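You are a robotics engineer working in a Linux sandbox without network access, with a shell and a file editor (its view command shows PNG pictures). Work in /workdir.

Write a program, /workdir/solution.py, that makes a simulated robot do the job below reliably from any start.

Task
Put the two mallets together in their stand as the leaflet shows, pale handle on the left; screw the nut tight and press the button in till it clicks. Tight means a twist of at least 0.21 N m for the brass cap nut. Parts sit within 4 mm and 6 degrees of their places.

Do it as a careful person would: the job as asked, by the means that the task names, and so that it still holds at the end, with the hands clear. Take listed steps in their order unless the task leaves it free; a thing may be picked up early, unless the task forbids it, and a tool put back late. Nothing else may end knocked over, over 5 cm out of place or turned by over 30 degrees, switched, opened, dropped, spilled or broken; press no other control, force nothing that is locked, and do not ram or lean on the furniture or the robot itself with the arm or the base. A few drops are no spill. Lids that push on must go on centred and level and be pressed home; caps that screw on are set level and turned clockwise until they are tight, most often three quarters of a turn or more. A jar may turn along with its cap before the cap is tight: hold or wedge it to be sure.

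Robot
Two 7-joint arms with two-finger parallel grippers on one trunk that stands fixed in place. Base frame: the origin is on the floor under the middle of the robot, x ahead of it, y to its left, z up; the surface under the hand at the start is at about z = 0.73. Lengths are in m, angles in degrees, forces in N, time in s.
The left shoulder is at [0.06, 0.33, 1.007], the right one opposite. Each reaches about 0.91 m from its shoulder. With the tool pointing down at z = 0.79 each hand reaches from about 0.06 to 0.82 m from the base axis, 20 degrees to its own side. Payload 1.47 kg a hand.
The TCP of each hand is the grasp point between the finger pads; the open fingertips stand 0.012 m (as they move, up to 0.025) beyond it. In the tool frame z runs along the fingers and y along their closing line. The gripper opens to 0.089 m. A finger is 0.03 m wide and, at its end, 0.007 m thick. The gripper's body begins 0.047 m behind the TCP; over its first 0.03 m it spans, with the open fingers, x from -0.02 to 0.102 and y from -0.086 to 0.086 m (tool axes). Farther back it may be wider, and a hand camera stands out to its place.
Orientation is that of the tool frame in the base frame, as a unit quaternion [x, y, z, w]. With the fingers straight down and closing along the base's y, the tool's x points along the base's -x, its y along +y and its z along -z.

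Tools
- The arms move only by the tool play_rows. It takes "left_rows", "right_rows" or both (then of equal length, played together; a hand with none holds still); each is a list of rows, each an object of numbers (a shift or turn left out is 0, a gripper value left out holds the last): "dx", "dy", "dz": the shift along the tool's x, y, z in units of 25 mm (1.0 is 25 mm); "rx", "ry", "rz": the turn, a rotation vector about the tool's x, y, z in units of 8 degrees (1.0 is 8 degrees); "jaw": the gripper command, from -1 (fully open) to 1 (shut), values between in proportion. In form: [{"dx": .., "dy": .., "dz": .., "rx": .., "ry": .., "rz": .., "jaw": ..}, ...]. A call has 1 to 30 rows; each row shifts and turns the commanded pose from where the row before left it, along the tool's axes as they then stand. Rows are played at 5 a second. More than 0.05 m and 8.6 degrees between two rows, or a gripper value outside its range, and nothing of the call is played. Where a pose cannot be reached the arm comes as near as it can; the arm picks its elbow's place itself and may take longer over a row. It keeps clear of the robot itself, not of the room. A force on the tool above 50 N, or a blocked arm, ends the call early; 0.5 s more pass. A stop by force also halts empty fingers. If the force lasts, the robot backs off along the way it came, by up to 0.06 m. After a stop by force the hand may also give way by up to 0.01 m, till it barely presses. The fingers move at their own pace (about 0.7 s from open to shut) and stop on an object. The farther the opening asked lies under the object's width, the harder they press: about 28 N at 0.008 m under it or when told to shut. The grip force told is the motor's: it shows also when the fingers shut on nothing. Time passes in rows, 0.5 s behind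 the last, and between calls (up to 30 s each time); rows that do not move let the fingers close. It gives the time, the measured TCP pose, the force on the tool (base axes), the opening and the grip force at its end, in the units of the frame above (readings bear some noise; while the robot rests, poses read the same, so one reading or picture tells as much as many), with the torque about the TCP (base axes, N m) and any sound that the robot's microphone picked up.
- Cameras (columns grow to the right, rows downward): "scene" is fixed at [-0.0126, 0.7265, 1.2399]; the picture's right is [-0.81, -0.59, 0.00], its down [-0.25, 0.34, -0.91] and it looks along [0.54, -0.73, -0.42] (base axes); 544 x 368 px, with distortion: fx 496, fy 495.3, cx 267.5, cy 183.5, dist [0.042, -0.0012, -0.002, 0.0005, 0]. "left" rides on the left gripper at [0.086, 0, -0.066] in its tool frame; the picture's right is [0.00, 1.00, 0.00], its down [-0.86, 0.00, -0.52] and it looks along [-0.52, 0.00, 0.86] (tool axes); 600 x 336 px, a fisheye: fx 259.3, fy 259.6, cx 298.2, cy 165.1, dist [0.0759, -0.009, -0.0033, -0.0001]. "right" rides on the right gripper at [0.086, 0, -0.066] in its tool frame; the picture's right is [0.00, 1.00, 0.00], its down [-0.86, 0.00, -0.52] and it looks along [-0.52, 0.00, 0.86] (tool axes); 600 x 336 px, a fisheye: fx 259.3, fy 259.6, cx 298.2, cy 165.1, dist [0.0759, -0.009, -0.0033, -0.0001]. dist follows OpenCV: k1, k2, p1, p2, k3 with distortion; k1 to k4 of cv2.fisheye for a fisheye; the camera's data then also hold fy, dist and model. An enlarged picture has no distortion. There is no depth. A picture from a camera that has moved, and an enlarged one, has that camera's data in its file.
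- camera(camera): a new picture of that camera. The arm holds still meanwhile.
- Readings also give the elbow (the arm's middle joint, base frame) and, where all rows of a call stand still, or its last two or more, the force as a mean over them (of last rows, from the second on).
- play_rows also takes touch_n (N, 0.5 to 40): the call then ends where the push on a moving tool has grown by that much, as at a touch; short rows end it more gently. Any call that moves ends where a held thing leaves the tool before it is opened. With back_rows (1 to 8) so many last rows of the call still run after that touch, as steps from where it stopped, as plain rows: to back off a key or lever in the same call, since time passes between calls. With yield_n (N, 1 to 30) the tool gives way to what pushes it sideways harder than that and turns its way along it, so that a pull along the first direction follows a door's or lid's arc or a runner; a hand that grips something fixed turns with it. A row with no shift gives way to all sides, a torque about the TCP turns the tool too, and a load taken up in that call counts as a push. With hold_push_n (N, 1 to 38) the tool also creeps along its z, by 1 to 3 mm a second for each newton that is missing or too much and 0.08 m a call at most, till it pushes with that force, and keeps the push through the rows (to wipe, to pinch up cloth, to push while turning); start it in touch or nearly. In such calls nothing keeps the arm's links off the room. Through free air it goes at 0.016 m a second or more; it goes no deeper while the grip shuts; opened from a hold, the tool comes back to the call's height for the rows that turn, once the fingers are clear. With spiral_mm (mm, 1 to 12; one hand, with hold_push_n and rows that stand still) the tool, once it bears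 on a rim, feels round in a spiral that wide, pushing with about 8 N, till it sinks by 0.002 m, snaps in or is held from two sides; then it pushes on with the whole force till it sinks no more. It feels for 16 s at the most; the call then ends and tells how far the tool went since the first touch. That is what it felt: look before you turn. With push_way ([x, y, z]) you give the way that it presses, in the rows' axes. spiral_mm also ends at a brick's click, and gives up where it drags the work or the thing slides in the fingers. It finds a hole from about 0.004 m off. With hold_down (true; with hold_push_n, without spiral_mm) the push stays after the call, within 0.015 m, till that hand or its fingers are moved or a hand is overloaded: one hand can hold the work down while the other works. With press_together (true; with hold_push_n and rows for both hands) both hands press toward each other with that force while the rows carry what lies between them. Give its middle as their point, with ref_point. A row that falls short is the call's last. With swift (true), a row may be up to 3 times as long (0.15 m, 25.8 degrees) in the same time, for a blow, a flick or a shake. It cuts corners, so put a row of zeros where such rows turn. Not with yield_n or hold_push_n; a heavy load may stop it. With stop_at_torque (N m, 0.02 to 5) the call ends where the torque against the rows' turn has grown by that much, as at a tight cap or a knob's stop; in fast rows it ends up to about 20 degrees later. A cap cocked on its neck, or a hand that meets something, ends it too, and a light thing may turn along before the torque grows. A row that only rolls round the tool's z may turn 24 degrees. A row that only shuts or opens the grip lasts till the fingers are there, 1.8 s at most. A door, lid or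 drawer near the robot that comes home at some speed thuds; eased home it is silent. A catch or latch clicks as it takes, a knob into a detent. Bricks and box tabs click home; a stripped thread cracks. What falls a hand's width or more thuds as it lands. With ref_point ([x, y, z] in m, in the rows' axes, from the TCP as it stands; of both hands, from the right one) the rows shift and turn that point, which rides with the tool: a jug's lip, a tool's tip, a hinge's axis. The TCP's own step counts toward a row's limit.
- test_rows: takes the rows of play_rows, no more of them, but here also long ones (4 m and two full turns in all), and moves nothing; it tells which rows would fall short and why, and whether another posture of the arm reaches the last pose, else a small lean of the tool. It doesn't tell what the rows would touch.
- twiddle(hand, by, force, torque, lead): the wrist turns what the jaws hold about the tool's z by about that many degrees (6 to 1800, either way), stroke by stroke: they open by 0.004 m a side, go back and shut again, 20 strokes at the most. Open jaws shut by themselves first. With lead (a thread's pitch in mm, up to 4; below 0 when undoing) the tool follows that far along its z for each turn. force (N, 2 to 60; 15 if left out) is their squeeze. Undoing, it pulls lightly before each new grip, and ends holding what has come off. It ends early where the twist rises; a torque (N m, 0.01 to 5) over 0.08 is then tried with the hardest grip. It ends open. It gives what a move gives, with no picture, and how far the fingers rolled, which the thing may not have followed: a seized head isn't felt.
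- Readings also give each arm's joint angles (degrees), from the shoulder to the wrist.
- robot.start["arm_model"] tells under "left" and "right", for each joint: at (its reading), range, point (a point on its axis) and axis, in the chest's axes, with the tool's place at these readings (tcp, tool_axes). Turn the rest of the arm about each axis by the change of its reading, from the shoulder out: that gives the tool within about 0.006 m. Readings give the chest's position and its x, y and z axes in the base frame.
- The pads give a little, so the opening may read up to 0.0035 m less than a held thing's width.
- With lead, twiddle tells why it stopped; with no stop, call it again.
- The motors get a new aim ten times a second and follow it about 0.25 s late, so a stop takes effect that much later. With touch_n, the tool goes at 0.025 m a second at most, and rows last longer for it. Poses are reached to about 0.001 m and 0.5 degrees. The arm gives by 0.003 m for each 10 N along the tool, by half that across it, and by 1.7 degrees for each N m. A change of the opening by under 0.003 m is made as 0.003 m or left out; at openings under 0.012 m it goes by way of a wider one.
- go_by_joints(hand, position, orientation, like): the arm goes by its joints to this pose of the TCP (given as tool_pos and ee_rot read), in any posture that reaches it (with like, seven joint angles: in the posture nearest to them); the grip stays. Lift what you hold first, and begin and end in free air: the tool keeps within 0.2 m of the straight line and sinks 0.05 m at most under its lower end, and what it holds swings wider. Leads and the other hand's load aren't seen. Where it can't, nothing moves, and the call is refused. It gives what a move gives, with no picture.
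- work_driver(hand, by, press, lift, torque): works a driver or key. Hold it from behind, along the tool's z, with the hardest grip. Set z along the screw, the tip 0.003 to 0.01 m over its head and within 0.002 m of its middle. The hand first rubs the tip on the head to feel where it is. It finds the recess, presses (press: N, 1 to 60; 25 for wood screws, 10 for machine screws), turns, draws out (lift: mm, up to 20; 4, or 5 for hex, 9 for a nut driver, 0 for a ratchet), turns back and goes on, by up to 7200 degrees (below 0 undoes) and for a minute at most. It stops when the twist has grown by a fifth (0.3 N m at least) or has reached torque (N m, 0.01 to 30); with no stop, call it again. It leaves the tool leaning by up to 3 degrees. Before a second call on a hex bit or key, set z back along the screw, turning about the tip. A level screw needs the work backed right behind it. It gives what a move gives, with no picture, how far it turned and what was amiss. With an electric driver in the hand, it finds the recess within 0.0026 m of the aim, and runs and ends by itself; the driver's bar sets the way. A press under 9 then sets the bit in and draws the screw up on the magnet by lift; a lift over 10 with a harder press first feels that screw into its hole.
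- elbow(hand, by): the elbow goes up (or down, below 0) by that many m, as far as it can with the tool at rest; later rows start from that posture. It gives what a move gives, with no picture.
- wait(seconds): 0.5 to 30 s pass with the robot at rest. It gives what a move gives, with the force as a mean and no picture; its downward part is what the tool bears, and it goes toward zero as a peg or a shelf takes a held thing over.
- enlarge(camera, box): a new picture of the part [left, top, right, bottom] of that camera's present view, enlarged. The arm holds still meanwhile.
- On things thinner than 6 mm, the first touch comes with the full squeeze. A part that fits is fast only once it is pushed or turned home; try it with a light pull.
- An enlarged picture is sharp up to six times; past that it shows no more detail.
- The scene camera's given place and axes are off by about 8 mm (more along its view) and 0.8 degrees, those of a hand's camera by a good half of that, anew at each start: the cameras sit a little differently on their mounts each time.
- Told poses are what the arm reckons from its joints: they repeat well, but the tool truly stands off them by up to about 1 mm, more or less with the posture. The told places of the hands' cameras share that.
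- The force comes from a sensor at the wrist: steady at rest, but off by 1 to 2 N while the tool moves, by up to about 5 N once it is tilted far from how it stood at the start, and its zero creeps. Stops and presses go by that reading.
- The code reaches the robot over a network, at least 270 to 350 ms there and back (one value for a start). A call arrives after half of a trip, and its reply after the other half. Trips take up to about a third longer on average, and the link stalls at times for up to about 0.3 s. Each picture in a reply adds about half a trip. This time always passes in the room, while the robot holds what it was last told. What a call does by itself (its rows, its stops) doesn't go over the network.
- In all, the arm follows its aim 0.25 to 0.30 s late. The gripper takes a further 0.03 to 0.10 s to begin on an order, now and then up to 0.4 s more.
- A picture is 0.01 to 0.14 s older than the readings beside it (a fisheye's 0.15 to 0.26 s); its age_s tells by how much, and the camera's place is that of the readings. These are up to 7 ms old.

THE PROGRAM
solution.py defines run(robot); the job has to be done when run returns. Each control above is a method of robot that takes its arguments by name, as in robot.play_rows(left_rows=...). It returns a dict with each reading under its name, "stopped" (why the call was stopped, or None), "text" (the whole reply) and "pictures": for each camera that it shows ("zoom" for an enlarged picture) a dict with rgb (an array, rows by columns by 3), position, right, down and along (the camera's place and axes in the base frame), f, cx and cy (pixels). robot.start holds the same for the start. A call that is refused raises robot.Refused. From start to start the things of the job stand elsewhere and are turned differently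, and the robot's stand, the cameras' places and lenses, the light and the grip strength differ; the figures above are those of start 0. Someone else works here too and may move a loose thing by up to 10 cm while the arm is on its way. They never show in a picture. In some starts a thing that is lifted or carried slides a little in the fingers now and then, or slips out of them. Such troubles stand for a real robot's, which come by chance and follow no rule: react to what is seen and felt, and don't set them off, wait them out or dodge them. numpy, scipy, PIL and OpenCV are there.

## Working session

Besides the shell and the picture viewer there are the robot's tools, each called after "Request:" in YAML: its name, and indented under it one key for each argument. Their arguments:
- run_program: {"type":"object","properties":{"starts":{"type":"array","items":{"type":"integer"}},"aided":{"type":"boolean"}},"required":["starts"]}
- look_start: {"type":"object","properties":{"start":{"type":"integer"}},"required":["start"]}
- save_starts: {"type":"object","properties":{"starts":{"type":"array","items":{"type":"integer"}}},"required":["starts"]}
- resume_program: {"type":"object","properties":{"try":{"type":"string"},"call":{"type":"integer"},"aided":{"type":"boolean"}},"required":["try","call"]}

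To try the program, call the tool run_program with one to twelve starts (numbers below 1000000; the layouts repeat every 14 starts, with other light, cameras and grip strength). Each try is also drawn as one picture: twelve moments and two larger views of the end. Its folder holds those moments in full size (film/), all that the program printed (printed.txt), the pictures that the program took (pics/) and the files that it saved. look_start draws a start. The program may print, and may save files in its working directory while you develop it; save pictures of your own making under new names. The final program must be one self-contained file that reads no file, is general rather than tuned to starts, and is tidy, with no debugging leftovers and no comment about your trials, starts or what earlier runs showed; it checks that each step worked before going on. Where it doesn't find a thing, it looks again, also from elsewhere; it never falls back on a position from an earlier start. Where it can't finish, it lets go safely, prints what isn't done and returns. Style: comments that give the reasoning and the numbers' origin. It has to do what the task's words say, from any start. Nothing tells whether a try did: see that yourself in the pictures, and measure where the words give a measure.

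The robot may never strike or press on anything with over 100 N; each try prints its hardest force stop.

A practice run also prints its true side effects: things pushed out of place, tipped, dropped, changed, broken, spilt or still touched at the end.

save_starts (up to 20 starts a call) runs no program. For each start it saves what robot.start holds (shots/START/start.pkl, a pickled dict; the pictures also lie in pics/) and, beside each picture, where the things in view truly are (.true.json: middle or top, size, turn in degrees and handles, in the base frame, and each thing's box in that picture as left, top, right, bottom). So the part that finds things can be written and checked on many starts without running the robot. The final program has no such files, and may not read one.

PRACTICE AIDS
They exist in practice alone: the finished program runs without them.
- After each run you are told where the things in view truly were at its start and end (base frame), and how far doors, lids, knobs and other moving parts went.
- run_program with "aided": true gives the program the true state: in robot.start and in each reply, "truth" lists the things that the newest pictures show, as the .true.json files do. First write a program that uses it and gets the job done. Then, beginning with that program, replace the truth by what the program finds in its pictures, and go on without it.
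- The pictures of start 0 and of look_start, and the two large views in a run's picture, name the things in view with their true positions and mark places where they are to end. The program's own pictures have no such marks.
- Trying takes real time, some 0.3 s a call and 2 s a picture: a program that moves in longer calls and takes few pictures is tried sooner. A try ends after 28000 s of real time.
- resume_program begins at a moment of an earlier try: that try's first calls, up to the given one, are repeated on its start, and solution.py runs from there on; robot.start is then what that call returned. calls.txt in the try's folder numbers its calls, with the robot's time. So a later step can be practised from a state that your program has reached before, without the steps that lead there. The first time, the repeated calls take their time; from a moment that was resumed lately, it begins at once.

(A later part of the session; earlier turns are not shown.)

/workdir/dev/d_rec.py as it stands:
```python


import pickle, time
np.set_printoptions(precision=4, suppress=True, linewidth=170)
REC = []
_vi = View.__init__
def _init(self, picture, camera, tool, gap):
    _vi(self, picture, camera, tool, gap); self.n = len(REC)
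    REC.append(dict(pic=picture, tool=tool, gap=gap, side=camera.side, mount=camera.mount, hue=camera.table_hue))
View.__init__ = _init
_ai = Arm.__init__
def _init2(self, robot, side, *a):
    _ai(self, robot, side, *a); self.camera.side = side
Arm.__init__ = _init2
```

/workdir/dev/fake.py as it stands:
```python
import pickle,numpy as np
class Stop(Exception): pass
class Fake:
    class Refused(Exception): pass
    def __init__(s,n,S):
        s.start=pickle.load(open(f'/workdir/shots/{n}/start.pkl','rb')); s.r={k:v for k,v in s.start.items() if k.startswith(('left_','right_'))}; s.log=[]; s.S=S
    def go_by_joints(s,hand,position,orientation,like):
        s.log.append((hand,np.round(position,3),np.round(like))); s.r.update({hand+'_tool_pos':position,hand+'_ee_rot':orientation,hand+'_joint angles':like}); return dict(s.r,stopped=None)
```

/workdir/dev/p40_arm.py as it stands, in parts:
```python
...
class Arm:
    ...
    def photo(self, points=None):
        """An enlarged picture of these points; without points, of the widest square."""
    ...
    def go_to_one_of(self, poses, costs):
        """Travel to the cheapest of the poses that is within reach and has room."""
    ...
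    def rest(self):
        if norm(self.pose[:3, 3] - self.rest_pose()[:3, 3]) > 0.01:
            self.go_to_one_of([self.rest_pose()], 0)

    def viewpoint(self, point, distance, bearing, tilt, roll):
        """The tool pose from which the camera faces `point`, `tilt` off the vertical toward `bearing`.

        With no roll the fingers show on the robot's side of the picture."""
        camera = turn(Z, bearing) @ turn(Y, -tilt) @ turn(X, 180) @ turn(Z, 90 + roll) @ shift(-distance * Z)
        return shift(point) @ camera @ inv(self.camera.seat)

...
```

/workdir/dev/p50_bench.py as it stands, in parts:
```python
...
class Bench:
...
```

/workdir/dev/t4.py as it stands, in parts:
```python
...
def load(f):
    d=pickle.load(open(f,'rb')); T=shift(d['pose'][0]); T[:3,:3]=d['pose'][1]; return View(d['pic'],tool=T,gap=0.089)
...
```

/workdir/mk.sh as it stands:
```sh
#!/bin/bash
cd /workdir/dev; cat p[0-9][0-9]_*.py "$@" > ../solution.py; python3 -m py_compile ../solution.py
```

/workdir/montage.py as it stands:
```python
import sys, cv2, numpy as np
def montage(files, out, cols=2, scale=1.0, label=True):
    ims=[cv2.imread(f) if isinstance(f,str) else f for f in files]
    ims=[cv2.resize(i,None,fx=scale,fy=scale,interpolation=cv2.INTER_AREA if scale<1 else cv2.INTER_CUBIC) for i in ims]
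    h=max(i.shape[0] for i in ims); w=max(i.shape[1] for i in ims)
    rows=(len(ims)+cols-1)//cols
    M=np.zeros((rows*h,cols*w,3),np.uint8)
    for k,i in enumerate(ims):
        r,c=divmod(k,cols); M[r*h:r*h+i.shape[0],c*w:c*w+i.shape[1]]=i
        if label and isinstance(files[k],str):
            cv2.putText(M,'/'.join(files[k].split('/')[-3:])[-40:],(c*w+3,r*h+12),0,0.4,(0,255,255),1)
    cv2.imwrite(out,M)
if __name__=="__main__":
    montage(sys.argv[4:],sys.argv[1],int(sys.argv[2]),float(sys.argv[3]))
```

Request:
run_program:
  starts: [3,4,5,6,7,8,9,10,11,12,13]

```text
start 3: the program ran to its end; ended at 62 s after 29 calls; force stops 0; side effects: none; picture: runs/015_start3/film.png
truly, at the start (base frame, m): pale studded handle middle [0.535, 0.274, 0.758], turned -119.0 degrees; brass ferrule middle [0.529, -0.132, 0.757], turned -89.0 degrees; dark tapered head middle [0.439, -0.287, 0.767], turned -33.0 degrees; brown bored handle middle [0.553, 0.345, 0.758], turned -119.0 degrees; brass ferrule middle [0.529, -0.182, 0.757], turned -89.0 degrees; pale cross head middle [0.641, -0.188, 0.753], turned 153.0 degrees; brass cap nut middle [0.529, -0.229, 0.758], turned -89.0 degrees; dark wooden button middle [0.495, -0.385, 0.742], turned 5.0 degrees; fittings block middle [0.529, -0.204, 0.74], turned -89.0 degrees; pale segment middle [0.475, -0.519, 0.741], turned -80.0 degrees; pale segment middle [0.547, -0.519, 0.741], turned -82.0 degrees; handle cradle middle [0.518, 0.324, 0.741], turned -119.0 degrees; pale segment middle [0.475, -0.597, 0.741], turned -106.0 degrees; red segment middle [0.547, -0.597, 0.741], turned -115.0 degrees
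truly, at the end (base frame, m): pale studded handle middle [0.535, 0.274, 0.758], turned -119.0 degrees; brass ferrule middle [0.529, -0.132, 0.757], turned -89.0 degrees; dark tapered head middle [0.439, -0.287, 0.767], turned -33.0 degrees; brown bored handle middle [0.553, 0.345, 0.758], turned -119.0 degrees; brass ferrule middle [0.529, -0.182, 0.757], turned -89.0 degrees; pale cross head middle [0.641, -0.188, 0.753], turned 153.0 degrees; brass cap nut middle [0.529, -0.229, 0.758], turned -89.0 degrees; dark wooden button middle [0.495, -0.385, 0.742], turned 5.0 degrees; handle cradle middle [0.518, 0.324, 0.741], turned -119.0 degrees; pale segment middle [0.475, -0.519, 0.741], turned -80.0 degrees; fittings block middle [0.529, -0.204, 0.74], turned -89.0 degrees; pale segment middle [0.547, -0.519, 0.741], turned -82.0 degrees; pale segment middle [0.475, -0.597, 0.741], turned -106.0 degrees; red segment middle [0.547, -0.597, 0.741], turned -115.0 degrees
stand [0.6161 0.0668 0.7551] 1.3988276033226528
leaflet 1.0771831381149386 (array([ 0.7437, -0.0075,  0.73  ]), 2.3859734424263443)
left [0.6239 0.0708 0.7301] -0.32571399740762413 [-4.7875 -2.3492 -2.2218] [ 0.5462 -0.1643  0.0839] 5.3114356350000005 [0.3596, 0.36, 1.06]
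right [0.6256 0.0688 0.7305] 0.07147032582516821 [-1.6879  0.7761 -0.4726] [ 0.2898  0.5398 -0.1442] 7.866390321000001 [0.3601, 0.3598, 1.0601]

start 4: the program ran to its end; ended at 62 s after 30 calls; force stops 0; side effects: none; picture: runs/015_start4/film.png
truly, at the start (base frame, m): pale studded handle middle [0.532, 0.348, 0.758], turned -91.0 degrees; brass ferrule middle [0.621, -0.121, 0.757], turned -114.0 degrees; dark tapered head middle [0.713, -0.173, 0.767], turned -48.0 degrees; brown bored handle middle [0.514, 0.418, 0.758], turned -91.0 degrees; brass ferrule middle [0.6, -0.167, 0.757], turned -114.0 degrees; pale cross head middle [0.459, -0.022, 0.753], turned 65.0 degrees; brass cap nut middle [0.581, -0.21, 0.758], turned -114.0 degrees; dark wooden button middle [0.546, 0.012, 0.742], turned 24.0 degrees; fittings block middle [0.591, -0.187, 0.74], turned -114.0 degrees; pale segment middle [0.475, -0.469, 0.741], turned -80.0 degrees; pale segment middle [0.547, -0.469, 0.741], turned -82.0 degrees; handle cradle middle [0.493, 0.383, 0.741], turned -91.0 degrees; pale segment middle [0.475, -0.547, 0.741], turned -106.0 degrees; red segment middle [0.547, -0.547, 0.741], turned -115.0 degrees; dark segment middle [0.475, -0.625, 0.741], turned -91.0 degrees; clear press plate middle [0.687, -0.55, 0.742], turned -90.0 degrees
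truly, at the end (base frame, m): pale studded handle middle [0.532, 0.348, 0.758], turned -91.0 degrees; brass ferrule middle [0.621, -0.121, 0.757], turned -114.0 degrees; dark tapered head middle [0.713, -0.173, 0.767], turned -48.0 degrees; brown bored handle middle [0.514, 0.418, 0.758], turned -91.0 degrees; brass ferrule middle [0.6, -0.167, 0.757], turned -114.0 degrees; pale cross head middle [0.459, -0.022, 0.753], turned 65.0 degrees; brass cap nut middle [0.581, -0.21, 0.758], turned -114.0 degrees; dark wooden button middle [0.546, 0.012, 0.742], turned 24.0 degrees; handle cradle middle [0.493, 0.383, 0.741], turned -91.0 degrees; pale segment middle [0.475, -0.469, 0.741], turned -80.0 degrees; pale segment middle [0.547, -0.469, 0.741], turned -82.0 degrees; pale segment middle [0.475, -0.547, 0.741], turned -106.0 degrees; red segment middle [0.547, -0.547, 0.741], turned -115.0 degrees; dark segment middle [0.475, -0.625, 0.741], turned -91.0 degrees; fittings block middle [0.591, -0.187, 0.74], turned -114.0 degrees
stand [0.6266 0.1105 0.7551] 1.1627832446572086
leaflet 1.0329926822020454 (array([0.7454, 0.2007, 0.73  ]), 5.233761118045169)
left [0.6249 0.1186 0.7299] -0.529046584827353 [-1.474   0.6643 10.666 ] [-0.1935 -0.3517  0.277 ] 5.220248415 [0.3597, 0.3606, 1.0597]
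right [0.6251 0.1196 0.7293] 0.03245486080309133 [-4.4332  2.4316 -7.8536] [ 0.504   0.3928 -0.0353] 7.846965204 [0.36, 0.3601, 1.0598]

start 5: the program ran to its end; ended at 62 s after 31 calls; force stops 0; side effects: none; picture: runs/015_start5/film.png
truly, at the start (base frame, m): pale studded handle middle [0.598, 0.279, 0.758], turned -116.0 degrees; brass ferrule middle [0.665, -0.222, 0.757], turned -100.0 degrees; dark tapered head middle [0.739, 0.036, 0.767], turned -174.0 degrees; brown bored handle middle [0.612, 0.35, 0.758], turned -116.0 degrees; brass ferrule middle [0.656, -0.271, 0.757], turned -100.0 degrees; pale cross head middle [0.538, -0.093, 0.753], turned -37.0 degrees; brass cap nut middle [0.648, -0.317, 0.758], turned -100.0 degrees; dark wooden button middle [0.499, -0.413, 0.742], turned 35.0 degrees; fittings block middle [0.653, -0.292, 0.74], turned -100.0 degrees; handle cradle middle [0.578, 0.328, 0.741], turned -116.0 degrees; pale segment middle [0.525, -0.569, 0.741], turned -80.0 degrees; pale segment middle [0.597, -0.569, 0.741], turned -82.0 degrees
truly, at the end (base frame, m): pale studded handle middle [0.598, 0.279, 0.758], turned -116.0 degrees; brass ferrule middle [0.665, -0.222, 0.757], turned -100.0 degrees; dark tapered head middle [0.739, 0.036, 0.767], turned -174.0 degrees; brown bored handle middle [0.612, 0.35, 0.758], turned -116.0 degrees; brass ferrule middle [0.656, -0.271, 0.757], turned -100.0 degrees; pale cross head middle [0.538, -0.093, 0.753], turned -37.0 degrees; brass cap nut middle [0.648, -0.317, 0.758], turned -100.0 degrees; dark wooden button middle [0.499, -0.413, 0.742], turned 35.0 degrees; handle cradle middle [0.578, 0.328, 0.741], turned -116.0 degrees; pale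 segment middle [0.525, -0.569, 0.741], turned -80.0 degrees; fittings block middle [0.653, -0.292, 0.74], turned -100.0 degrees; pale segment middle [0.597, -0.569, 0.741], turned -82.0 degrees
stand [0.6802 0.0184 0.7549] 1.2136258141262686
leaflet 1.084973769570317 (array([ 0.8096, -0.0393,  0.73  ]), 3.6123175868942146)
left [0.6747 0.0197 0.7298] -0.48112037209284203 [-0.0474  3.3174 -3.2003] [-0.3351  0.0442 -0.039 ] 5.228505535 [0.3603, 0.3595, 1.0604]
right [0.6747 0.0193 0.7307] -0.02644026849107307 [ 0.9953 -0.6628 -2.3566] [ 0.0655 -0.0209  0.1389] 8.394798136 [0.3604, 0.3594, 1.0602]

start 6: the program ran to its end; ended at 63 s after 31 calls; force stops 0; side effects: none; picture: runs/015_start6/film.png
truly, at the start (base frame, m): pale studded handle middle [0.693, 0.235, 0.758], turned -121.0 degrees; brass ferrule middle [0.619, -0.212, 0.757], turned -107.0 degrees; dark tapered head middle [0.555, -0.067, 0.767], turned 78.0 degrees; brown bored handle middle [0.713, 0.305, 0.758], turned -121.0 degrees; brass ferrule middle [0.604, -0.259, 0.757], turned -107.0 degrees; pale cross head middle [0.487, -0.318, 0.753], turned 99.0 degrees; brass cap nut middle [0.59, -0.304, 0.758], turned -107.0 degrees; dark wooden button middle [0.658, -0.102, 0.75], turned -86.0 degrees; fittings block middle [0.598, -0.28, 0.74], turned -107.0 degrees; handle cradle middle [0.677, 0.286, 0.741], turned -121.0 degrees
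truly, at the end (base frame, m): pale studded handle middle [0.693, 0.235, 0.758], turned -121.0 degrees; brass ferrule middle [0.619, -0.212, 0.757], turned -107.0 degrees; dark tapered head middle [0.555, -0.067, 0.767], turned 78.0 degrees; brown bored handle middle [0.713, 0.305, 0.758], turned -121.0 degrees; brass ferrule middle [0.604, -0.259, 0.757], turned -107.0 degrees; pale cross head middle [0.487, -0.318, 0.753], turned 99.0 degrees; brass cap nut middle [0.59, -0.304, 0.758], turned -107.0 degrees; dark wooden button middle [0.658, -0.102, 0.75], turned -86.0 degrees; fittings block middle [0.598, -0.28, 0.74], turned -107.0 degrees; pale segment middle [0.525, -0.569, 0.741], turned -80.0 degrees; pale segment middle [0.597, -0.569, 0.741], turned -82.0 degrees
stand [0.676  0.0174 0.7551] 1.1408119660616143
leaflet 1.1417274482918927 (array([0.8363, 0.1374, 0.73  ]), -1.3757660642359808)
left [0.6761 0.019  0.7313] -0.47855089463927064 [ 2.26   -0.6195  8.4963] [0.2238 0.0525 0.2535] 5.231964178999999 [0.3597, 0.3601, 1.0599]
right [0.675  0.0206 0.73  ] 0.001536041306923964 [-0.3994 -0.1871  1.9989] [ 0.0671  0.2452 -0.2343] 7.978493938999999 [0.3599, 0.36, 1.06]

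start 7: the program ran to its end; ended at 62 s after 29 calls; force stops 0; side effects: none; picture: runs/015_start7/film.png
truly, at the start (base frame, m): pale studded handle middle [0.558, 0.259, 0.758], turned -90.0 degrees; brass ferrule middle [0.457, -0.059, 0.757], turned -72.0 degrees; dark tapered head middle [0.606, -0.137, 0.767], turned 38.0 degrees; brown bored handle middle [0.539, 0.329, 0.758], turned -90.0 degrees; brass ferrule middle [0.473, -0.107, 0.757], turned -72.0 degrees; pale cross head middle [0.744, -0.256, 0.753], turned 79.0 degrees; brass cap nut middle [0.487, -0.151, 0.758], turned -72.0 degrees; dark wooden button middle [0.573, -0.014, 0.742], turned -10.0 degrees; handle cradle middle [0.519, 0.294, 0.741], turned -90.0 degrees; fittings block middle [0.479, -0.128, 0.74], turned -72.0 degrees
truly, at the end (base frame, m): pale studded handle middle [0.558, 0.259, 0.758], turned -90.0 degrees; brass ferrule middle [0.457, -0.059, 0.757], turned -72.0 degrees; dark tapered head middle [0.606, -0.137, 0.767], turned 38.0 degrees; brown bored handle middle [0.539, 0.329, 0.758], turned -90.0 degrees; brass ferrule middle [0.473, -0.107, 0.757], turned -72.0 degrees; pale cross head middle [0.744, -0.256, 0.753], turned 79.0 degrees; brass cap nut middle [0.487, -0.151, 0.758], turned -72.0 degrees; dark wooden button middle [0.573, -0.014, 0.742], turned -10.0 degrees; handle cradle middle [0.519, 0.294, 0.741], turned -90.0 degrees; pale segment middle [0.475, -0.519, 0.741], turned -80.0 degrees; pale segment middle [0.547, -0.519, 0.741], turned -82.0 degrees; fittings block middle [0.479, -0.128, 0.74], turned -72.0 degrees; pale segment middle [0.475, -0.597, 0.741], turned -106.0 degrees; red segment middle [0.547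, -0.597, 0.741], turned -115.0 degrees
stand [0.6283 0.0708 0.7553] 1.4090360166721383
leaflet 1.107042738892048 (array([0.7583, 0.0578, 0.73  ]), 3.81871628994955)
left [0.6248 0.0698 0.7302] -0.29843181841782696 [6.2472 1.5628 3.1529] [-0.1805 -0.4479  0.287 ] 5.357576824 [0.36, 0.3598, 1.0595]
right [0.6252 0.0689 0.7301] 0.1824440816955134 [3.6364 2.4873 0.7735] [ 0.3238 -0.0386 -0.326 ] 8.200671534000001 [0.3604, 0.3595, 1.0598]

start 8: the program ran to its end; ended at 64 s after 29 calls; force stops 0; side effects: none; picture: runs/015_start8/film.png
truly, at the start (base frame, m): pale studded handle middle [0.602, 0.343, 0.758], turned -60.0 degrees; brass ferrule middle [0.559, -0.004, 0.757], turned -85.0 degrees; dark tapered head middle [0.774, 0.1, 0.767], turned 27.0 degrees; brown bored handle middle [0.551, 0.395, 0.758], turned -60.0 degrees; brass ferrule middle [0.563, -0.054, 0.757], turned -85.0 degrees; pale cross head middle [0.577, -0.251, 0.753], turned 9.0 degrees; brass cap nut middle [0.568, -0.1, 0.758], turned -85.0 degrees; dark wooden button middle [0.479, -0.088, 0.742], turned -103.0 degrees; handle cradle middle [0.551, 0.354, 0.741], turned -60.0 degrees; fittings block middle [0.565, -0.076, 0.74], turned -85.0 degrees; pale segment middle [0.525, -0.419, 0.741], turned -80.0 degrees; pale segment middle [0.597, -0.419, 0.741], turned -82.0 degrees
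truly, at the end (base frame, m): pale studded handle middle [0.602, 0.343, 0.758], turned -60.0 degrees; brass ferrule middle [0.559, -0.004, 0.757], turned -85.0 degrees; dark tapered head middle [0.774, 0.1, 0.767], turned 27.0 degrees; brown bored handle middle [0.551, 0.395, 0.758], turned -60.0 degrees; brass ferrule middle [0.563, -0.054, 0.757], turned -85.0 degrees; pale cross head middle [0.577, -0.251, 0.753], turned 9.0 degrees; brass cap nut middle [0.568, -0.1, 0.758], turned -85.0 degrees; dark wooden button middle [0.479, -0.088, 0.742], turned -103.0 degrees; pale segment middle [0.525, -0.419, 0.741], turned -80.0 degrees; handle cradle middle [0.551, 0.354, 0.741], turned -60.0 degrees; pale segment middle [0.525, -0.497, 0.741], turned -106.0 degrees; pale segment middle [0.597, -0.419, 0.741], turned -82.0 degrees; dark segment middle [0.525, -0.575, 0.741], turned -91.0 degrees; red segment middle [0.597, -0.497, 0.741], turned -115.0 degrees
stand [0.6764 0.1666 0.7549] 1.4070127438258149
leaflet 1.1031749476557584 (array([0.8295, 0.2106, 0.73  ]), 0.5751453189643958)
left [0.6745 0.1694 0.7299] -0.21195076242983388 [ 0.1213  1.7655 -3.3819] [-0.1243 -0.5108  0.2285] 5.330797842000001 [0.3596, 0.3601, 1.0593]
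right [0.6762 0.1691 0.7305] -0.14146463526435585 [ 1.7636 -3.2108  3.3559] [-0.1126 -0.4062  0.6102] 8.469352999 [0.3599, 0.3599, 1.0598]

start 9: the program ran to its end; ended at 58 s after 30 calls; force stops 0; side effects: none; picture: runs/015_start9/film.png
truly, at the start (base frame, m): pale studded handle middle [0.555, 0.187, 0.758], turned -86.0 degrees; brass ferrule middle [0.459, -0.202, 0.757], turned -94.0 degrees; dark tapered head middle [0.502, 0.033, 0.767], turned 136.0 degrees; brown bored handle middle [0.531, 0.255, 0.758], turned -86.0 degrees; brass ferrule middle [0.456, -0.252, 0.757], turned -94.0 degrees; pale cross head middle [0.762, -0.355, 0.753], turned -97.0 degrees; brass cap nut middle [0.453, -0.299, 0.758], turned -94.0 degrees; dark wooden button middle [0.562, -0.168, 0.742], turned 70.0 degrees; fittings block middle [0.454, -0.274, 0.74], turned -94.0 degrees; handle cradle middle [0.513, 0.219, 0.741], turned -86.0 degrees; pale segment middle [0.475, -0.569, 0.741], turned -80.0 degrees; pale segment middle [0.547, -0.569, 0.741], turned -82.0 degrees; mallet leaflet middle [0.839, 0.115, 0.863], turned -83.0 degrees; pale segment middle [0.475, -0.647, 0.741], turned -106.0 degrees
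truly, at the end (base frame, m): pale studded handle middle [0.555, 0.187, 0.758], turned -86.0 degrees; brass ferrule middle [0.459, -0.202, 0.757], turned -94.0 degrees; dark tapered head middle [0.502, 0.033, 0.767], turned 136.0 degrees; brown bored handle middle [0.531, 0.255, 0.758], turned -86.0 degrees; brass ferrule middle [0.456, -0.252, 0.757], turned -94.0 degrees; pale cross head middle [0.762, -0.355, 0.753], turned -97.0 degrees; brass cap nut middle [0.453, -0.299, 0.758], turned -94.0 degrees; dark wooden button middle [0.562, -0.168, 0.742], turned 70.0 degrees; fittings block middle [0.454, -0.274, 0.74], turned -94.0 degrees; handle cradle middle [0.513, 0.219, 0.741], turned -86.0 degrees; pale segment middle [0.475, -0.569, 0.741], turned -80.0 degrees; pale segment middle [0.547, -0.569, 0.741], turned -82.0 degrees; pale segment middle [0.475, -0.647, 0.741], turned -106.0 degrees
stand [0.6237 0.0126 0.7552] 1.2210197357934351
leaflet 1.0052305381686926 (array([0.7432, 0.0986, 0.73  ]), 6.830944103397243)
left [0.6257 0.0196 0.73  ] -0.263183394061116 [-5.0411  0.8705  1.0206] [ 0.1493 -0.2999  0.4228] 5.3317022220000005 [0.3598, 0.3601, 1.0598]
right [0.624  0.0195 0.7304] 0.2811111670212293 [2.9601 1.3809 3.7518] [ 0.0787  0.2322 -0.4325] 8.003775597 [0.3603, 0.3599, 1.06]

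start 10: the program crashed; ended at 49 s after 23 calls; force stops 0; side effects: none; picture: runs/015_start10/film.png
truly, at the start (base frame, m): pale studded handle middle [0.469, 0.27, 0.758], turned -89.0 degrees; brass ferrule middle [0.423, 0.032, 0.757], turned -78.0 degrees; dark tapered head middle [0.52, -0.217, 0.767], turned 178.0 degrees; brown bored handle middle [0.449, 0.34, 0.758], turned -89.0 degrees; brass ferrule middle [0.434, -0.017, 0.757], turned -78.0 degrees; pale cross head middle [0.673, -0.293, 0.753], turned 108.0 degrees; brass cap nut middle [0.444, -0.063, 0.758], turned -78.0 degrees; dark wooden button middle [0.56, -0.058, 0.742], turned 131.0 degrees; handle cradle middle [0.429, 0.305, 0.741], turned -89.0 degrees; fittings block middle [0.439, -0.038, 0.74], turned -78.0 degrees; mallet leaflet middle [0.728, 0.035, 0.863], turned -93.0 degrees
truly, at the end (base frame, m): pale studded handle middle [0.469, 0.27, 0.758], turned -89.0 degrees; brass ferrule middle [0.423, 0.032, 0.757], turned -78.0 degrees; dark tapered head middle [0.52, -0.217, 0.767], turned 178.0 degrees; brown bored handle middle [0.449, 0.34, 0.758], turned -89.0 degrees; brass ferrule middle [0.434, -0.017, 0.757], turned -78.0 degrees; pale cross head middle [0.673, -0.293, 0.753], turned 108.0 degrees; brass cap nut middle [0.444, -0.063, 0.758], turned -78.0 degrees; dark wooden button middle [0.56, -0.058, 0.742], turned 131.0 degrees; handle cradle middle [0.429, 0.305, 0.741], turned -89.0 degrees; mallet leaflet middle [0.728, 0.035, 0.863], turned -93.0 degrees
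stand [0.5743 0.1179 0.7551] 1.0806655254912683
leaflet 0.8881634297375288 (array([0.6333, 0.0395, 0.73  ]), -3.1229318672976456)
left [0.5772 0.1197 0.7312] -0.682546752375506 [-2.2351 -0.3237  9.1038] [0.1143 0.4441 0.5318] 5.456781844 [0.3601, 0.3605, 1.0603]
Traceback (most recent call last):
  File "solution.py", line 1063, in run
    cv = circle_stand(arm, bench); arm.rest()
  File "solution.py", line 1030, in circle_stand
    arm.go_to_one_of(
    ~~~~~~~~~~~~~~~~^
  File "solution.py", line 798, in go_to_one_of
    return self.travel(poses[i], q[i])
           ~~~~~~~~~~~^^^^^^^^^^^^^^^^
  File "solution.py", line 789, in travel
    raise Setback(f"the {self.side} arm was stopped: {reply['stopped']}")
<run_path>.Setback: the right arm was stopped: stopped (right hand): the arm was blocked (hand on something outside); the commanded pose is now the measured one

start 11: the program ran to its end; ended at 60 s after 30 calls; force stops 0; side effects: none; picture: runs/015_start11/film.png
truly, at the start (base frame, m): pale studded handle middle [0.593, 0.417, 0.758], turned -117.0 degrees; brass ferrule middle [0.568, -0.058, 0.757], turned -107.0 degrees; dark tapered head middle [0.679, -0.174, 0.767], turned 178.0 degrees; brown bored handle middle [0.607, 0.488, 0.758], turned -117.0 degrees; brass ferrule middle [0.553, -0.105, 0.757], turned -107.0 degrees; pale cross head middle [0.807, -0.155, 0.753], turned -86.0 degrees; brass cap nut middle [0.539, -0.15, 0.758], turned -107.0 degrees; dark wooden button middle [0.65, -0.081, 0.742], turned -59.0 degrees; fittings block middle [0.547, -0.126, 0.74], turned -107.0 degrees; pale segment middle [0.525, -0.419, 0.741], turned -80.0 degrees; pale segment middle [0.597, -0.419, 0.741], turned -82.0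 degrees; pale segment middle [0.525, -0.497, 0.741], turned -106.0 degrees
truly, at the end (base frame, m): pale studded handle middle [0.593, 0.417, 0.758], turned -117.0 degrees; brass ferrule middle [0.568, -0.058, 0.757], turned -107.0 degrees; dark tapered head middle [0.679, -0.174, 0.767], turned 178.0 degrees; brown bored handle middle [0.607, 0.488, 0.758], turned -117.0 degrees; brass ferrule middle [0.553, -0.105, 0.757], turned -107.0 degrees; pale cross head middle [0.807, -0.155, 0.753], turned -86.0 degrees; brass cap nut middle [0.539, -0.15, 0.758], turned -107.0 degrees; dark wooden button middle [0.65, -0.081, 0.742], turned -59.0 degrees; pale segment middle [0.525, -0.419, 0.741], turned -80.0 degrees; pale segment middle [0.525, -0.497, 0.741], turned -106.0 degrees; pale segment middle [0.597, -0.419, 0.741], turned -82.0 degrees; handle cradle middle [0.574, 0.466, 0.741], turned -117.0 degrees; dark segment middle [0.525, -0.575, 0.741], turned -91.0 degrees; red segment middle [0.597, -0.497, 0.741], turned -115.0 degrees; fittings block middle [0.547, -0.126, 0.74], turned -107.0 degrees
stand [0.6681 0.1743 0.755 ] 1.342456219414551
leaflet 1.0394065669391594 (array([0.8119, 0.1536, 0.73  ]), 1.603872655955489)
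left [0.6744 0.1694 0.7298] -0.05690672888263365 [ 2.3878 -3.0813 -1.4667] [ 0.5032  0.166  -0.146 ] 5.125765209000001 [0.3597, 0.3594, 1.0597]
right [0.6747 0.1703 0.7298] 0.02770344030896807 [-0.0989  4.4309 -4.6146] [-0.0972 -0.1791  0.5708] 7.898839199999999 [0.3598, 0.3603, 1.06]

start 12: the program ran to its end; ended at 56 s after 29 calls; force stops 0; side effects: none; picture: runs/015_start12/film.png
truly, at the start (base frame, m): pale studded handle middle [0.711, 0.357, 0.758], turned -83.0 degrees; brass ferrule middle [0.584, -0.061, 0.757], turned -96.0 degrees; dark tapered head middle [0.54, 0.102, 0.767], turned -89.0 degrees; brown bored handle middle [0.684, 0.424, 0.758], turned -83.0 degrees; brass ferrule middle [0.579, -0.111, 0.757], turned -96.0 degrees; pale cross head middle [0.837, -0.152, 0.753], turned -37.0 degrees; brass cap nut middle [0.575, -0.158, 0.758], turned -96.0 degrees; dark wooden button middle [0.81, -0.017, 0.742], turned -1.0 degrees; fittings block middle [0.577, -0.133, 0.74], turned -96.0 degrees; handle cradle middle [0.668, 0.387, 0.741], turned -83.0 degrees
truly, at the end (base frame, m): pale studded handle middle [0.711, 0.357, 0.758], turned -83.0 degrees; brass ferrule middle [0.584, -0.061, 0.757], turned -96.0 degrees; dark tapered head middle [0.54, 0.102, 0.767], turned -89.0 degrees; brown bored handle middle [0.684, 0.424, 0.758], turned -83.0 degrees; brass ferrule middle [0.579, -0.111, 0.757], turned -96.0 degrees; pale cross head middle [0.837, -0.152, 0.753], turned -37.0 degrees; brass cap nut middle [0.575, -0.158, 0.758], turned -96.0 degrees; dark wooden button middle [0.81, -0.017, 0.742], turned -1.0 degrees; pale segment middle [0.575, -0.419, 0.741], turned -80.0 degrees; pale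 segment middle [0.575, -0.497, 0.741], turned -106.0 degrees; pale segment middle [0.647, -0.419, 0.741], turned -82.0 degrees; dark segment middle [0.575, -0.575, 0.741], turned -91.0 degrees; handle cradle middle [0.668, 0.387, 0.741], turned -83.0 degrees; fittings block middle [0.577, -0.133, 0.74], turned -96.0 degrees; red segment middle [0.647, -0.497, 0.741], turned -115.0 degrees
stand [0.7268 0.1691 0.7548] 1.3602669181383975
leaflet 1.0802429543045475 (array([0.8749, 0.1941, 0.73  ]), -0.5473410085094175)
left [0.7258 0.1679 0.7295] -0.23152223519593151 [ 1.48    0.6489 -1.1035] [-0.0286 -0.2482  0.5831] 5.332261367 [0.3599, 0.3598, 1.0596]
right [0.7251 0.1694 0.7299] 0.04746825701769017 [ 0.4238 -1.1431 -1.8656] [-0.0255  0.3793 -0.6367] 8.017849133 [0.3601, 0.3596, 1.0601]

start 13: the program ran to its end; ended at 61 s after 31 calls; force stops 0; side effects: none; picture: runs/015_start13/film.png
truly, at the start (base frame, m): pale studded handle middle [0.579, 0.322, 0.758], turned -79.0 degrees; brass ferrule middle [0.483, -0.138, 0.757], turned -73.0 degrees; dark tapered head middle [0.459, 0.158, 0.767], turned 172.0 degrees; brown bored handle middle [0.547, 0.387, 0.758], turned -79.0 degrees; brass ferrule middle [0.497, -0.186, 0.757], turned -73.0 degrees; pale cross head middle [0.642, -0.172, 0.753], turned -20.0 degrees; brass cap nut middle [0.51, -0.231, 0.758], turned -73.0 degrees; dark wooden button middle [0.493, -0.035, 0.742], turned 112.0 degrees; handle cradle middle [0.534, 0.349, 0.741], turned -79.0 degrees; fittings block middle [0.503, -0.207, 0.74], turned -73.0 degrees; mallet leaflet middle [0.822, 0.118, 0.863], turned -89.0 degrees; pale segment middle [0.425, -0.469, 0.741], turned -80.0 degrees; pale segment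 middle [0.497, -0.469, 0.741], turned -82.0 degrees
truly, at the end (base frame, m): pale studded handle middle [0.579, 0.322, 0.758], turned -79.0 degrees; brass ferrule middle [0.483, -0.138, 0.757], turned -73.0 degrees; dark tapered head middle [0.459, 0.158, 0.767], turned 172.0 degrees; brown bored handle middle [0.547, 0.387, 0.758], turned -79.0 degrees; brass ferrule middle [0.497, -0.186, 0.757], turned -73.0 degrees; pale cross head middle [0.642, -0.172, 0.753], turned -20.0 degrees; brass cap nut middle [0.51, -0.231, 0.758], turned -73.0 degrees; dark wooden button middle [0.493, -0.035, 0.742], turned 112.0 degrees; pale segment middle [0.425, -0.469, 0.741], turned -80.0 degrees; pale segment middle [0.497, -0.469, 0.741], turned -82.0 degrees; handle cradle middle [0.534, 0.349, 0.741], turned -79.0 degrees; pale segment middle [0.425, -0.547, 0.741], turned -106.0 degrees; fittings block middle [0.503, -0.207, 0.74], turned -73.0 degrees; red segment middle [0.497, -0.547, 0.741], turned -115.0 degrees; dark segment middle [0.425, -0.625, 0.741], turned -91.0 degrees; pale segment middle [0.497, -0.625, 0.741], turned -108.0 degrees
stand [0.5761 0.1213 0.7548] 1.3376709761987788
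leaflet 1.0636888173942745 (array([0.7276, 0.1181, 0.73  ]), 1.6924439040237187)
left [0.5752 0.1189 0.7296] -0.2515554936664806 [ 1.8064 -2.1505 -4.1327] [-0.2461 -0.0442  0.7055] 5.409458698 [0.3599, 0.3599, 1.0596]
right [0.5765 0.119  0.7303] 0.017423423651837987 [2.158  3.0817 5.802 ] [ 0.0983 -0.1994 -0.0236] 8.057817645 [0.36, 0.3597, 1.0598]
```

```bash
cd /workdir; tail -8 runs/015_start10/calls.txt | cut -c1-420; ls runs/015_start10 runs/015_start10/film
```

```text
16 36.7 s go_by_joints
17 37.0 s enlarge
18 39.6 s go_by_joints
19 40.0 s enlarge
20 43.1 s go_by_joints
21 44.9 s go_by_joints
22 45.3 s enlarge
23 49.2 s go_by_joints
runs/015_start10:
calls.txt
film
film.png
pics
printed.txt
rec.pkl
solution.py

runs/015_start10/film:
00_0s.png
01_9s.png
02_9s.png
03_17s.png
04_22s.png
05_28s.png
06_28s.png
07_34s.png
08_40s.png
09_45s.png
10_45s.png
11_49s.png
```

View /workdir/runs/015_start10/film.png

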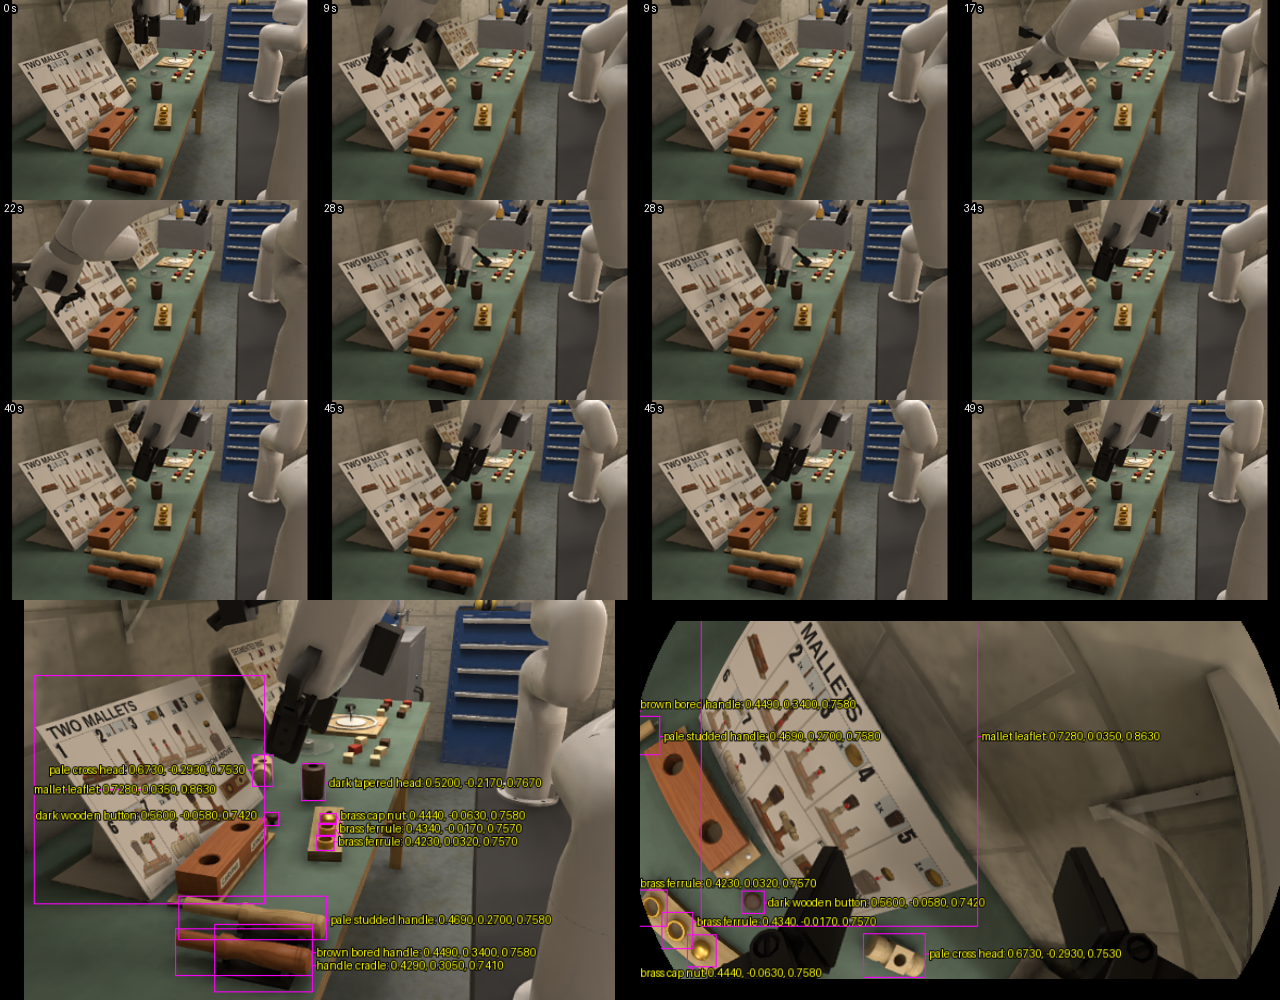

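```bash
cd /workdir; python3 -c "
import cv2
ims=[cv2.imread('runs/015_start10/film/'+f) for f in ('10_45s.png','11_49s.png')]
print(ims[0].shape)
"; python3 montage.py m.png 2 1 runs/015_start10/film/10_45s.png runs/015_start10/film/11_49s.png shots/10/pics/000_scene.png shots/10/pics/000_right.png; cat dev/f1.py
```

```text
(400, 640, 3)
import sys,time; sys.path.insert(0,'/workdir')
from solution import *
from fake import Fake
t=time.time(); robot=Fake(12,None); bench, readings = Bench(), dict(robot.start)
left, right = arms = [Arm(robot, side, readings, bench) for side in ("left", "right")]
left.other, right.other = right, left; print(time.time()-t,len(left.chain.guesses))
Arm.photo=lambda s,p=None: print('photo',s.side,(s.pose@s.camera.seat)[:3,3],(s.pose@s.camera.seat)[:3,2],heading(s.pose[:3,0]),time.time()-t); left.camera.table_hue=right.camera.table_hue=1
right.rest(); [overlook(left, np.array([x, y, TABLE])) for x, y in ((0.57, 0.38), (0.62, 0.12))]
bench.stand.pose=shift([.715,.165,.73]); bench.leaflet.pose=shift([.81,.12,.73]); bench.set_clutter(np.full(bench.bare.shape, 0.1))
circle_stand(left,bench); left.rest(); [overlook(right, np.array([x, y, TABLE])) for x, y in ((0.57, -0.36), (0.62, -0.1))]; circle_stand(right,bench); right.rest()
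for l in robot.log: print(*l)
```

View /workdir/m.png

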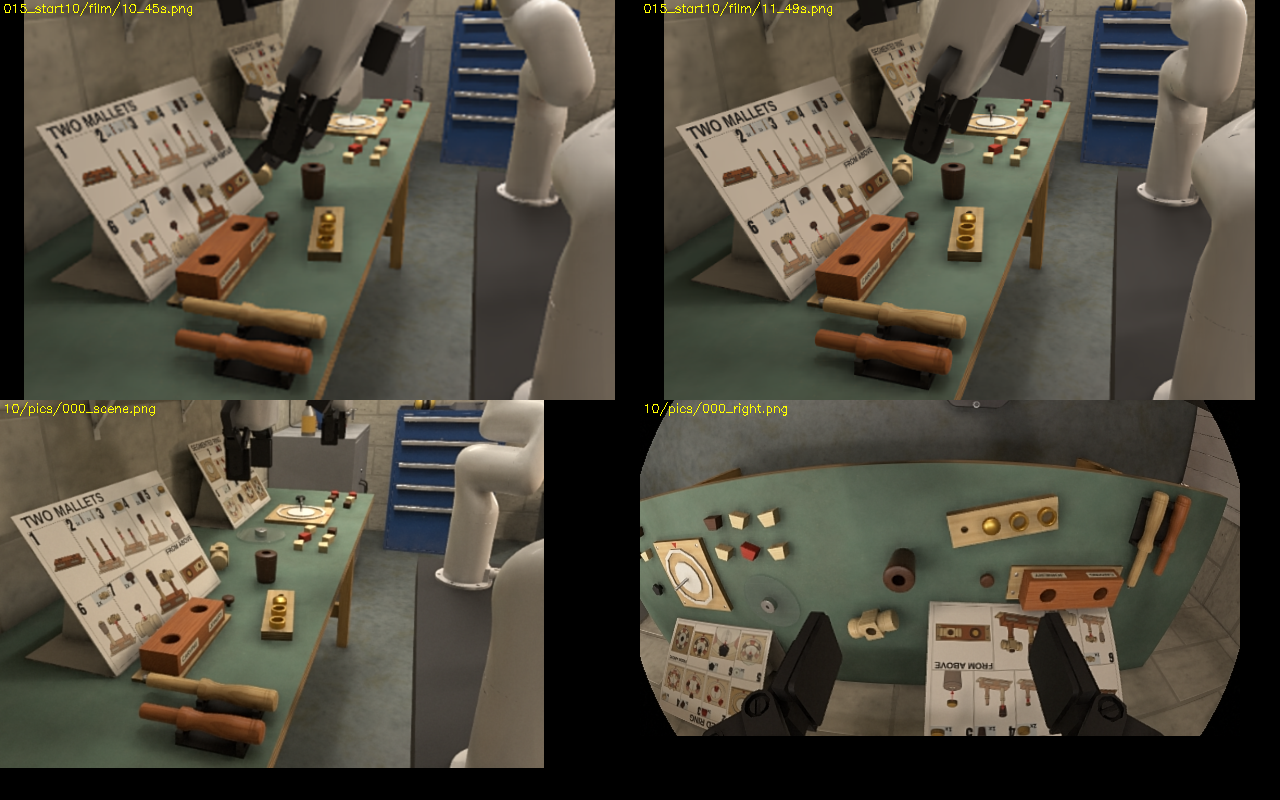

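```bash
cd /workdir/dev; cat > s2.py <<'EOF'
def run(robot):
    bench, readings = Bench(), dict(robot.start)
    left, right = arms = [Arm(robot, side, readings, bench) for side in ("left", "right")]
    left.other, right.other = right, left
    out = []
    try:
        right.rest(); left.rest()
        for arm in arms:
            for z in (1.1, 1.4):
                eye = np.array([0.36, 0.3*arm.outward, z])
                opts = [(t, r, dx) for t in (80, 90, 100) for r in (0, 90, -90, 180) for dx in (0, 0.05, -0.05)]
                arm.go_to_one_of([arm.viewpoint(eye + dx * X, 0, 0, t, r) for t, r, dx in opts], np.array([abs(t - 90) / 10 + abs(dx) * 10 for t, r, dx in opts]))
                out.append(robot.camera(camera=arm.side)['pictures'][arm.side]); arm.photo()
            arm.rest()
    finally:
        pickle.dump(dict(rec=REC, full=out, start=robot.start), open('rec.pkl', 'wb'))
EOF
../mk.sh d_rec.py s2.py
```

```text
(no output)
```

Request:
run_program:
  starts: [10,12]

```text
start 10: the program ran to its end; ended at 47 s after 26 calls; force stops 0; side effects: none; picture: runs/016_start10/film.png
truly, at the start (base frame, m): pale studded handle middle [0.469, 0.27, 0.758], turned -89.0 degrees; brass ferrule middle [0.423, 0.032, 0.757], turned -78.0 degrees; dark tapered head middle [0.52, -0.217, 0.767], turned 178.0 degrees; brown bored handle middle [0.449, 0.34, 0.758], turned -89.0 degrees; brass ferrule middle [0.434, -0.017, 0.757], turned -78.0 degrees; pale cross head middle [0.673, -0.293, 0.753], turned 108.0 degrees; brass cap nut middle [0.444, -0.063, 0.758], turned -78.0 degrees; dark wooden button middle [0.56, -0.058, 0.742], turned 131.0 degrees; handle cradle middle [0.429, 0.305, 0.741], turned -89.0 degrees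; fittings block middle [0.439, -0.038, 0.74], turned -78.0 degrees; mallet leaflet middle [0.728, 0.035, 0.863], turned -93.0 degrees
truly, at the end (base frame, m): pale studded handle middle [0.469, 0.27, 0.758], turned -89.0 degrees; brass ferrule middle [0.423, 0.032, 0.757], turned -78.0 degrees; dark tapered head middle [0.52, -0.217, 0.767], turned 178.0 degrees; brown bored handle middle [0.449, 0.34, 0.758], turned -89.0 degrees; brass ferrule middle [0.434, -0.017, 0.757], turned -78.0 degrees; pale cross head middle [0.673, -0.293, 0.753], turned 108.0 degrees; brass cap nut middle [0.444, -0.063, 0.758], turned -78.0 degrees; dark wooden button middle [0.56, -0.058, 0.742], turned 131.0 degrees; handle cradle middle [0.429, 0.305, 0.741], turned -89.0 degrees; pale segment middle [0.425, -0.469, 0.741], turned -80.0 degrees; pale segment middle [0.497, -0.469, 0.741], turned -82.0 degrees; pale segment middle [0.425, -0.547, 0.741], turned -106.0 degrees; red segment middle [0.497, -0.547, 0.741], turned -115.0 degrees; dark segment middle [0.425, -0.625, 0.741], turned -91.0 degrees; pale segment middle [0.497, -0.625, 0.741], turned -108.0 degrees

start 12: the program ran to its end; ended at 45 s after 26 calls; force stops 0; side effects: none; picture: runs/016_start12/film.png
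truly, at the start (base frame, m): pale studded handle middle [0.711, 0.357, 0.758], turned -83.0 degrees; brass ferrule middle [0.584, -0.061, 0.757], turned -96.0 degrees; dark tapered head middle [0.54, 0.102, 0.767], turned -89.0 degrees; brown bored handle middle [0.684, 0.424, 0.758], turned -83.0 degrees; brass ferrule middle [0.579, -0.111, 0.757], turned -96.0 degrees; pale cross head middle [0.837, -0.152, 0.753], turned -37.0 degrees; brass cap nut middle [0.575, -0.158, 0.758], turned -96.0 degrees; dark wooden button middle [0.81, -0.017, 0.742], turned -1.0 degrees; fittings block middle [0.577, -0.133, 0.74], turned -96.0 degrees; handle cradle middle [0.668, 0.387, 0.741], turned -83.0 degrees
truly, at the end (base frame, m): pale studded handle middle [0.711, 0.357, 0.758], turned -83.0 degrees; brass ferrule middle [0.584, -0.061, 0.757], turned -96.0 degrees; dark tapered head middle [0.54, 0.102, 0.767], turned -89.0 degrees; brown bored handle middle [0.684, 0.424, 0.758], turned -83.0 degrees; brass ferrule middle [0.579, -0.111, 0.757], turned -96.0 degrees; pale cross head middle [0.837, -0.152, 0.753], turned -37.0 degrees; brass cap nut middle [0.575, -0.158, 0.758], turned -96.0 degrees; dark wooden button middle [0.81, -0.017, 0.742], turned -1.0 degrees; pale segment middle [0.575, -0.419, 0.741], turned -80.0 degrees; pale segment middle [0.575, -0.497, 0.741], turned -106.0 degrees; pale segment middle [0.647, -0.419, 0.741], turned -82.0 degrees; dark segment middle [0.575, -0.575, 0.741], turned -91.0 degrees; handle cradle middle [0.668, 0.387, 0.741], turned -83.0 degrees; fittings block middle [0.577, -0.133, 0.74], turned -96.0 degrees
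```

```bash
cd /workdir; cat > dev/t10.py <<'EOF'
import pickle,sys,cv2,numpy as np
sys.path.insert(0,'/workdir'); from montage import montage
ims=[]
for s,idx in ((10,(0,1,2,3)),(12,(0,1))):
    d=pickle.load(open(f'/workdir/runs/016_start{s}/rec.pkl','rb'))
    for i in idx:
        p=d['full'][i]; print(s,i,np.round(p['position'],3),np.round(p['along'],2),np.round(p['right'],2)); ims.append(np.ascontiguousarray(p['rgb'][...,::-1]))
montage(ims,'/workdir/m.png',2)
EOF
python3 dev/t10.py; cat montage.py
```

```text
10 0 [0.36  0.3   1.099] [ 1. -0.  0.] [0. 1. 0.]
10 1 [0.36 0.3  1.4 ] [ 1.  0. -0.] [ 0. -1. -0.]
10 2 [ 0.36 -0.3   1.1 ] [ 1. -0. -0.] [ 0.  1. -0.]
10 3 [ 0.36  -0.3    1.399] [1. 0. 0.] [ 0. -1.  0.]
12 0 [0.36  0.3   1.099] [1. 0. 0.] [-0.  1. -0.]
12 1 [0.36  0.299 1.399] [ 1. -0.  0.] [-0. -1.  0.]
import sys, cv2, numpy as np
def montage(files, out, cols=2, scale=1.0, label=True):
    ims=[cv2.imread(f) if isinstance(f,str) else f for f in files]
    ims=[cv2.resize(i,None,fx=scale,fy=scale,interpolation=cv2.INTER_AREA if scale<1 else cv2.INTER_CUBIC) for i in ims]
    h=max(i.shape[0] for i in ims); w=max(i.shape[1] for i in ims)
    rows=(len(ims)+cols-1)//cols
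    M=np.zeros((rows*h,cols*w,3),np.uint8)
    for k,i in enumerate(ims):
        r,c=divmod(k,cols); M[r*h:r*h+i.shape[0],c*w:c*w+i.shape[1]]=i
        if label and isinstance(files[k],str):
            cv2.putText(M,'/'.join(files[k].split('/')[-3:])[-40:],(c*w+3,r*h+12),0,0.4,(0,255,255),1)
    cv2.imwrite(out,M)
if __name__=="__main__":
    montage(sys.argv[4:],sys.argv[1],int(sys.argv[2]),float(sys.argv[3]))
```

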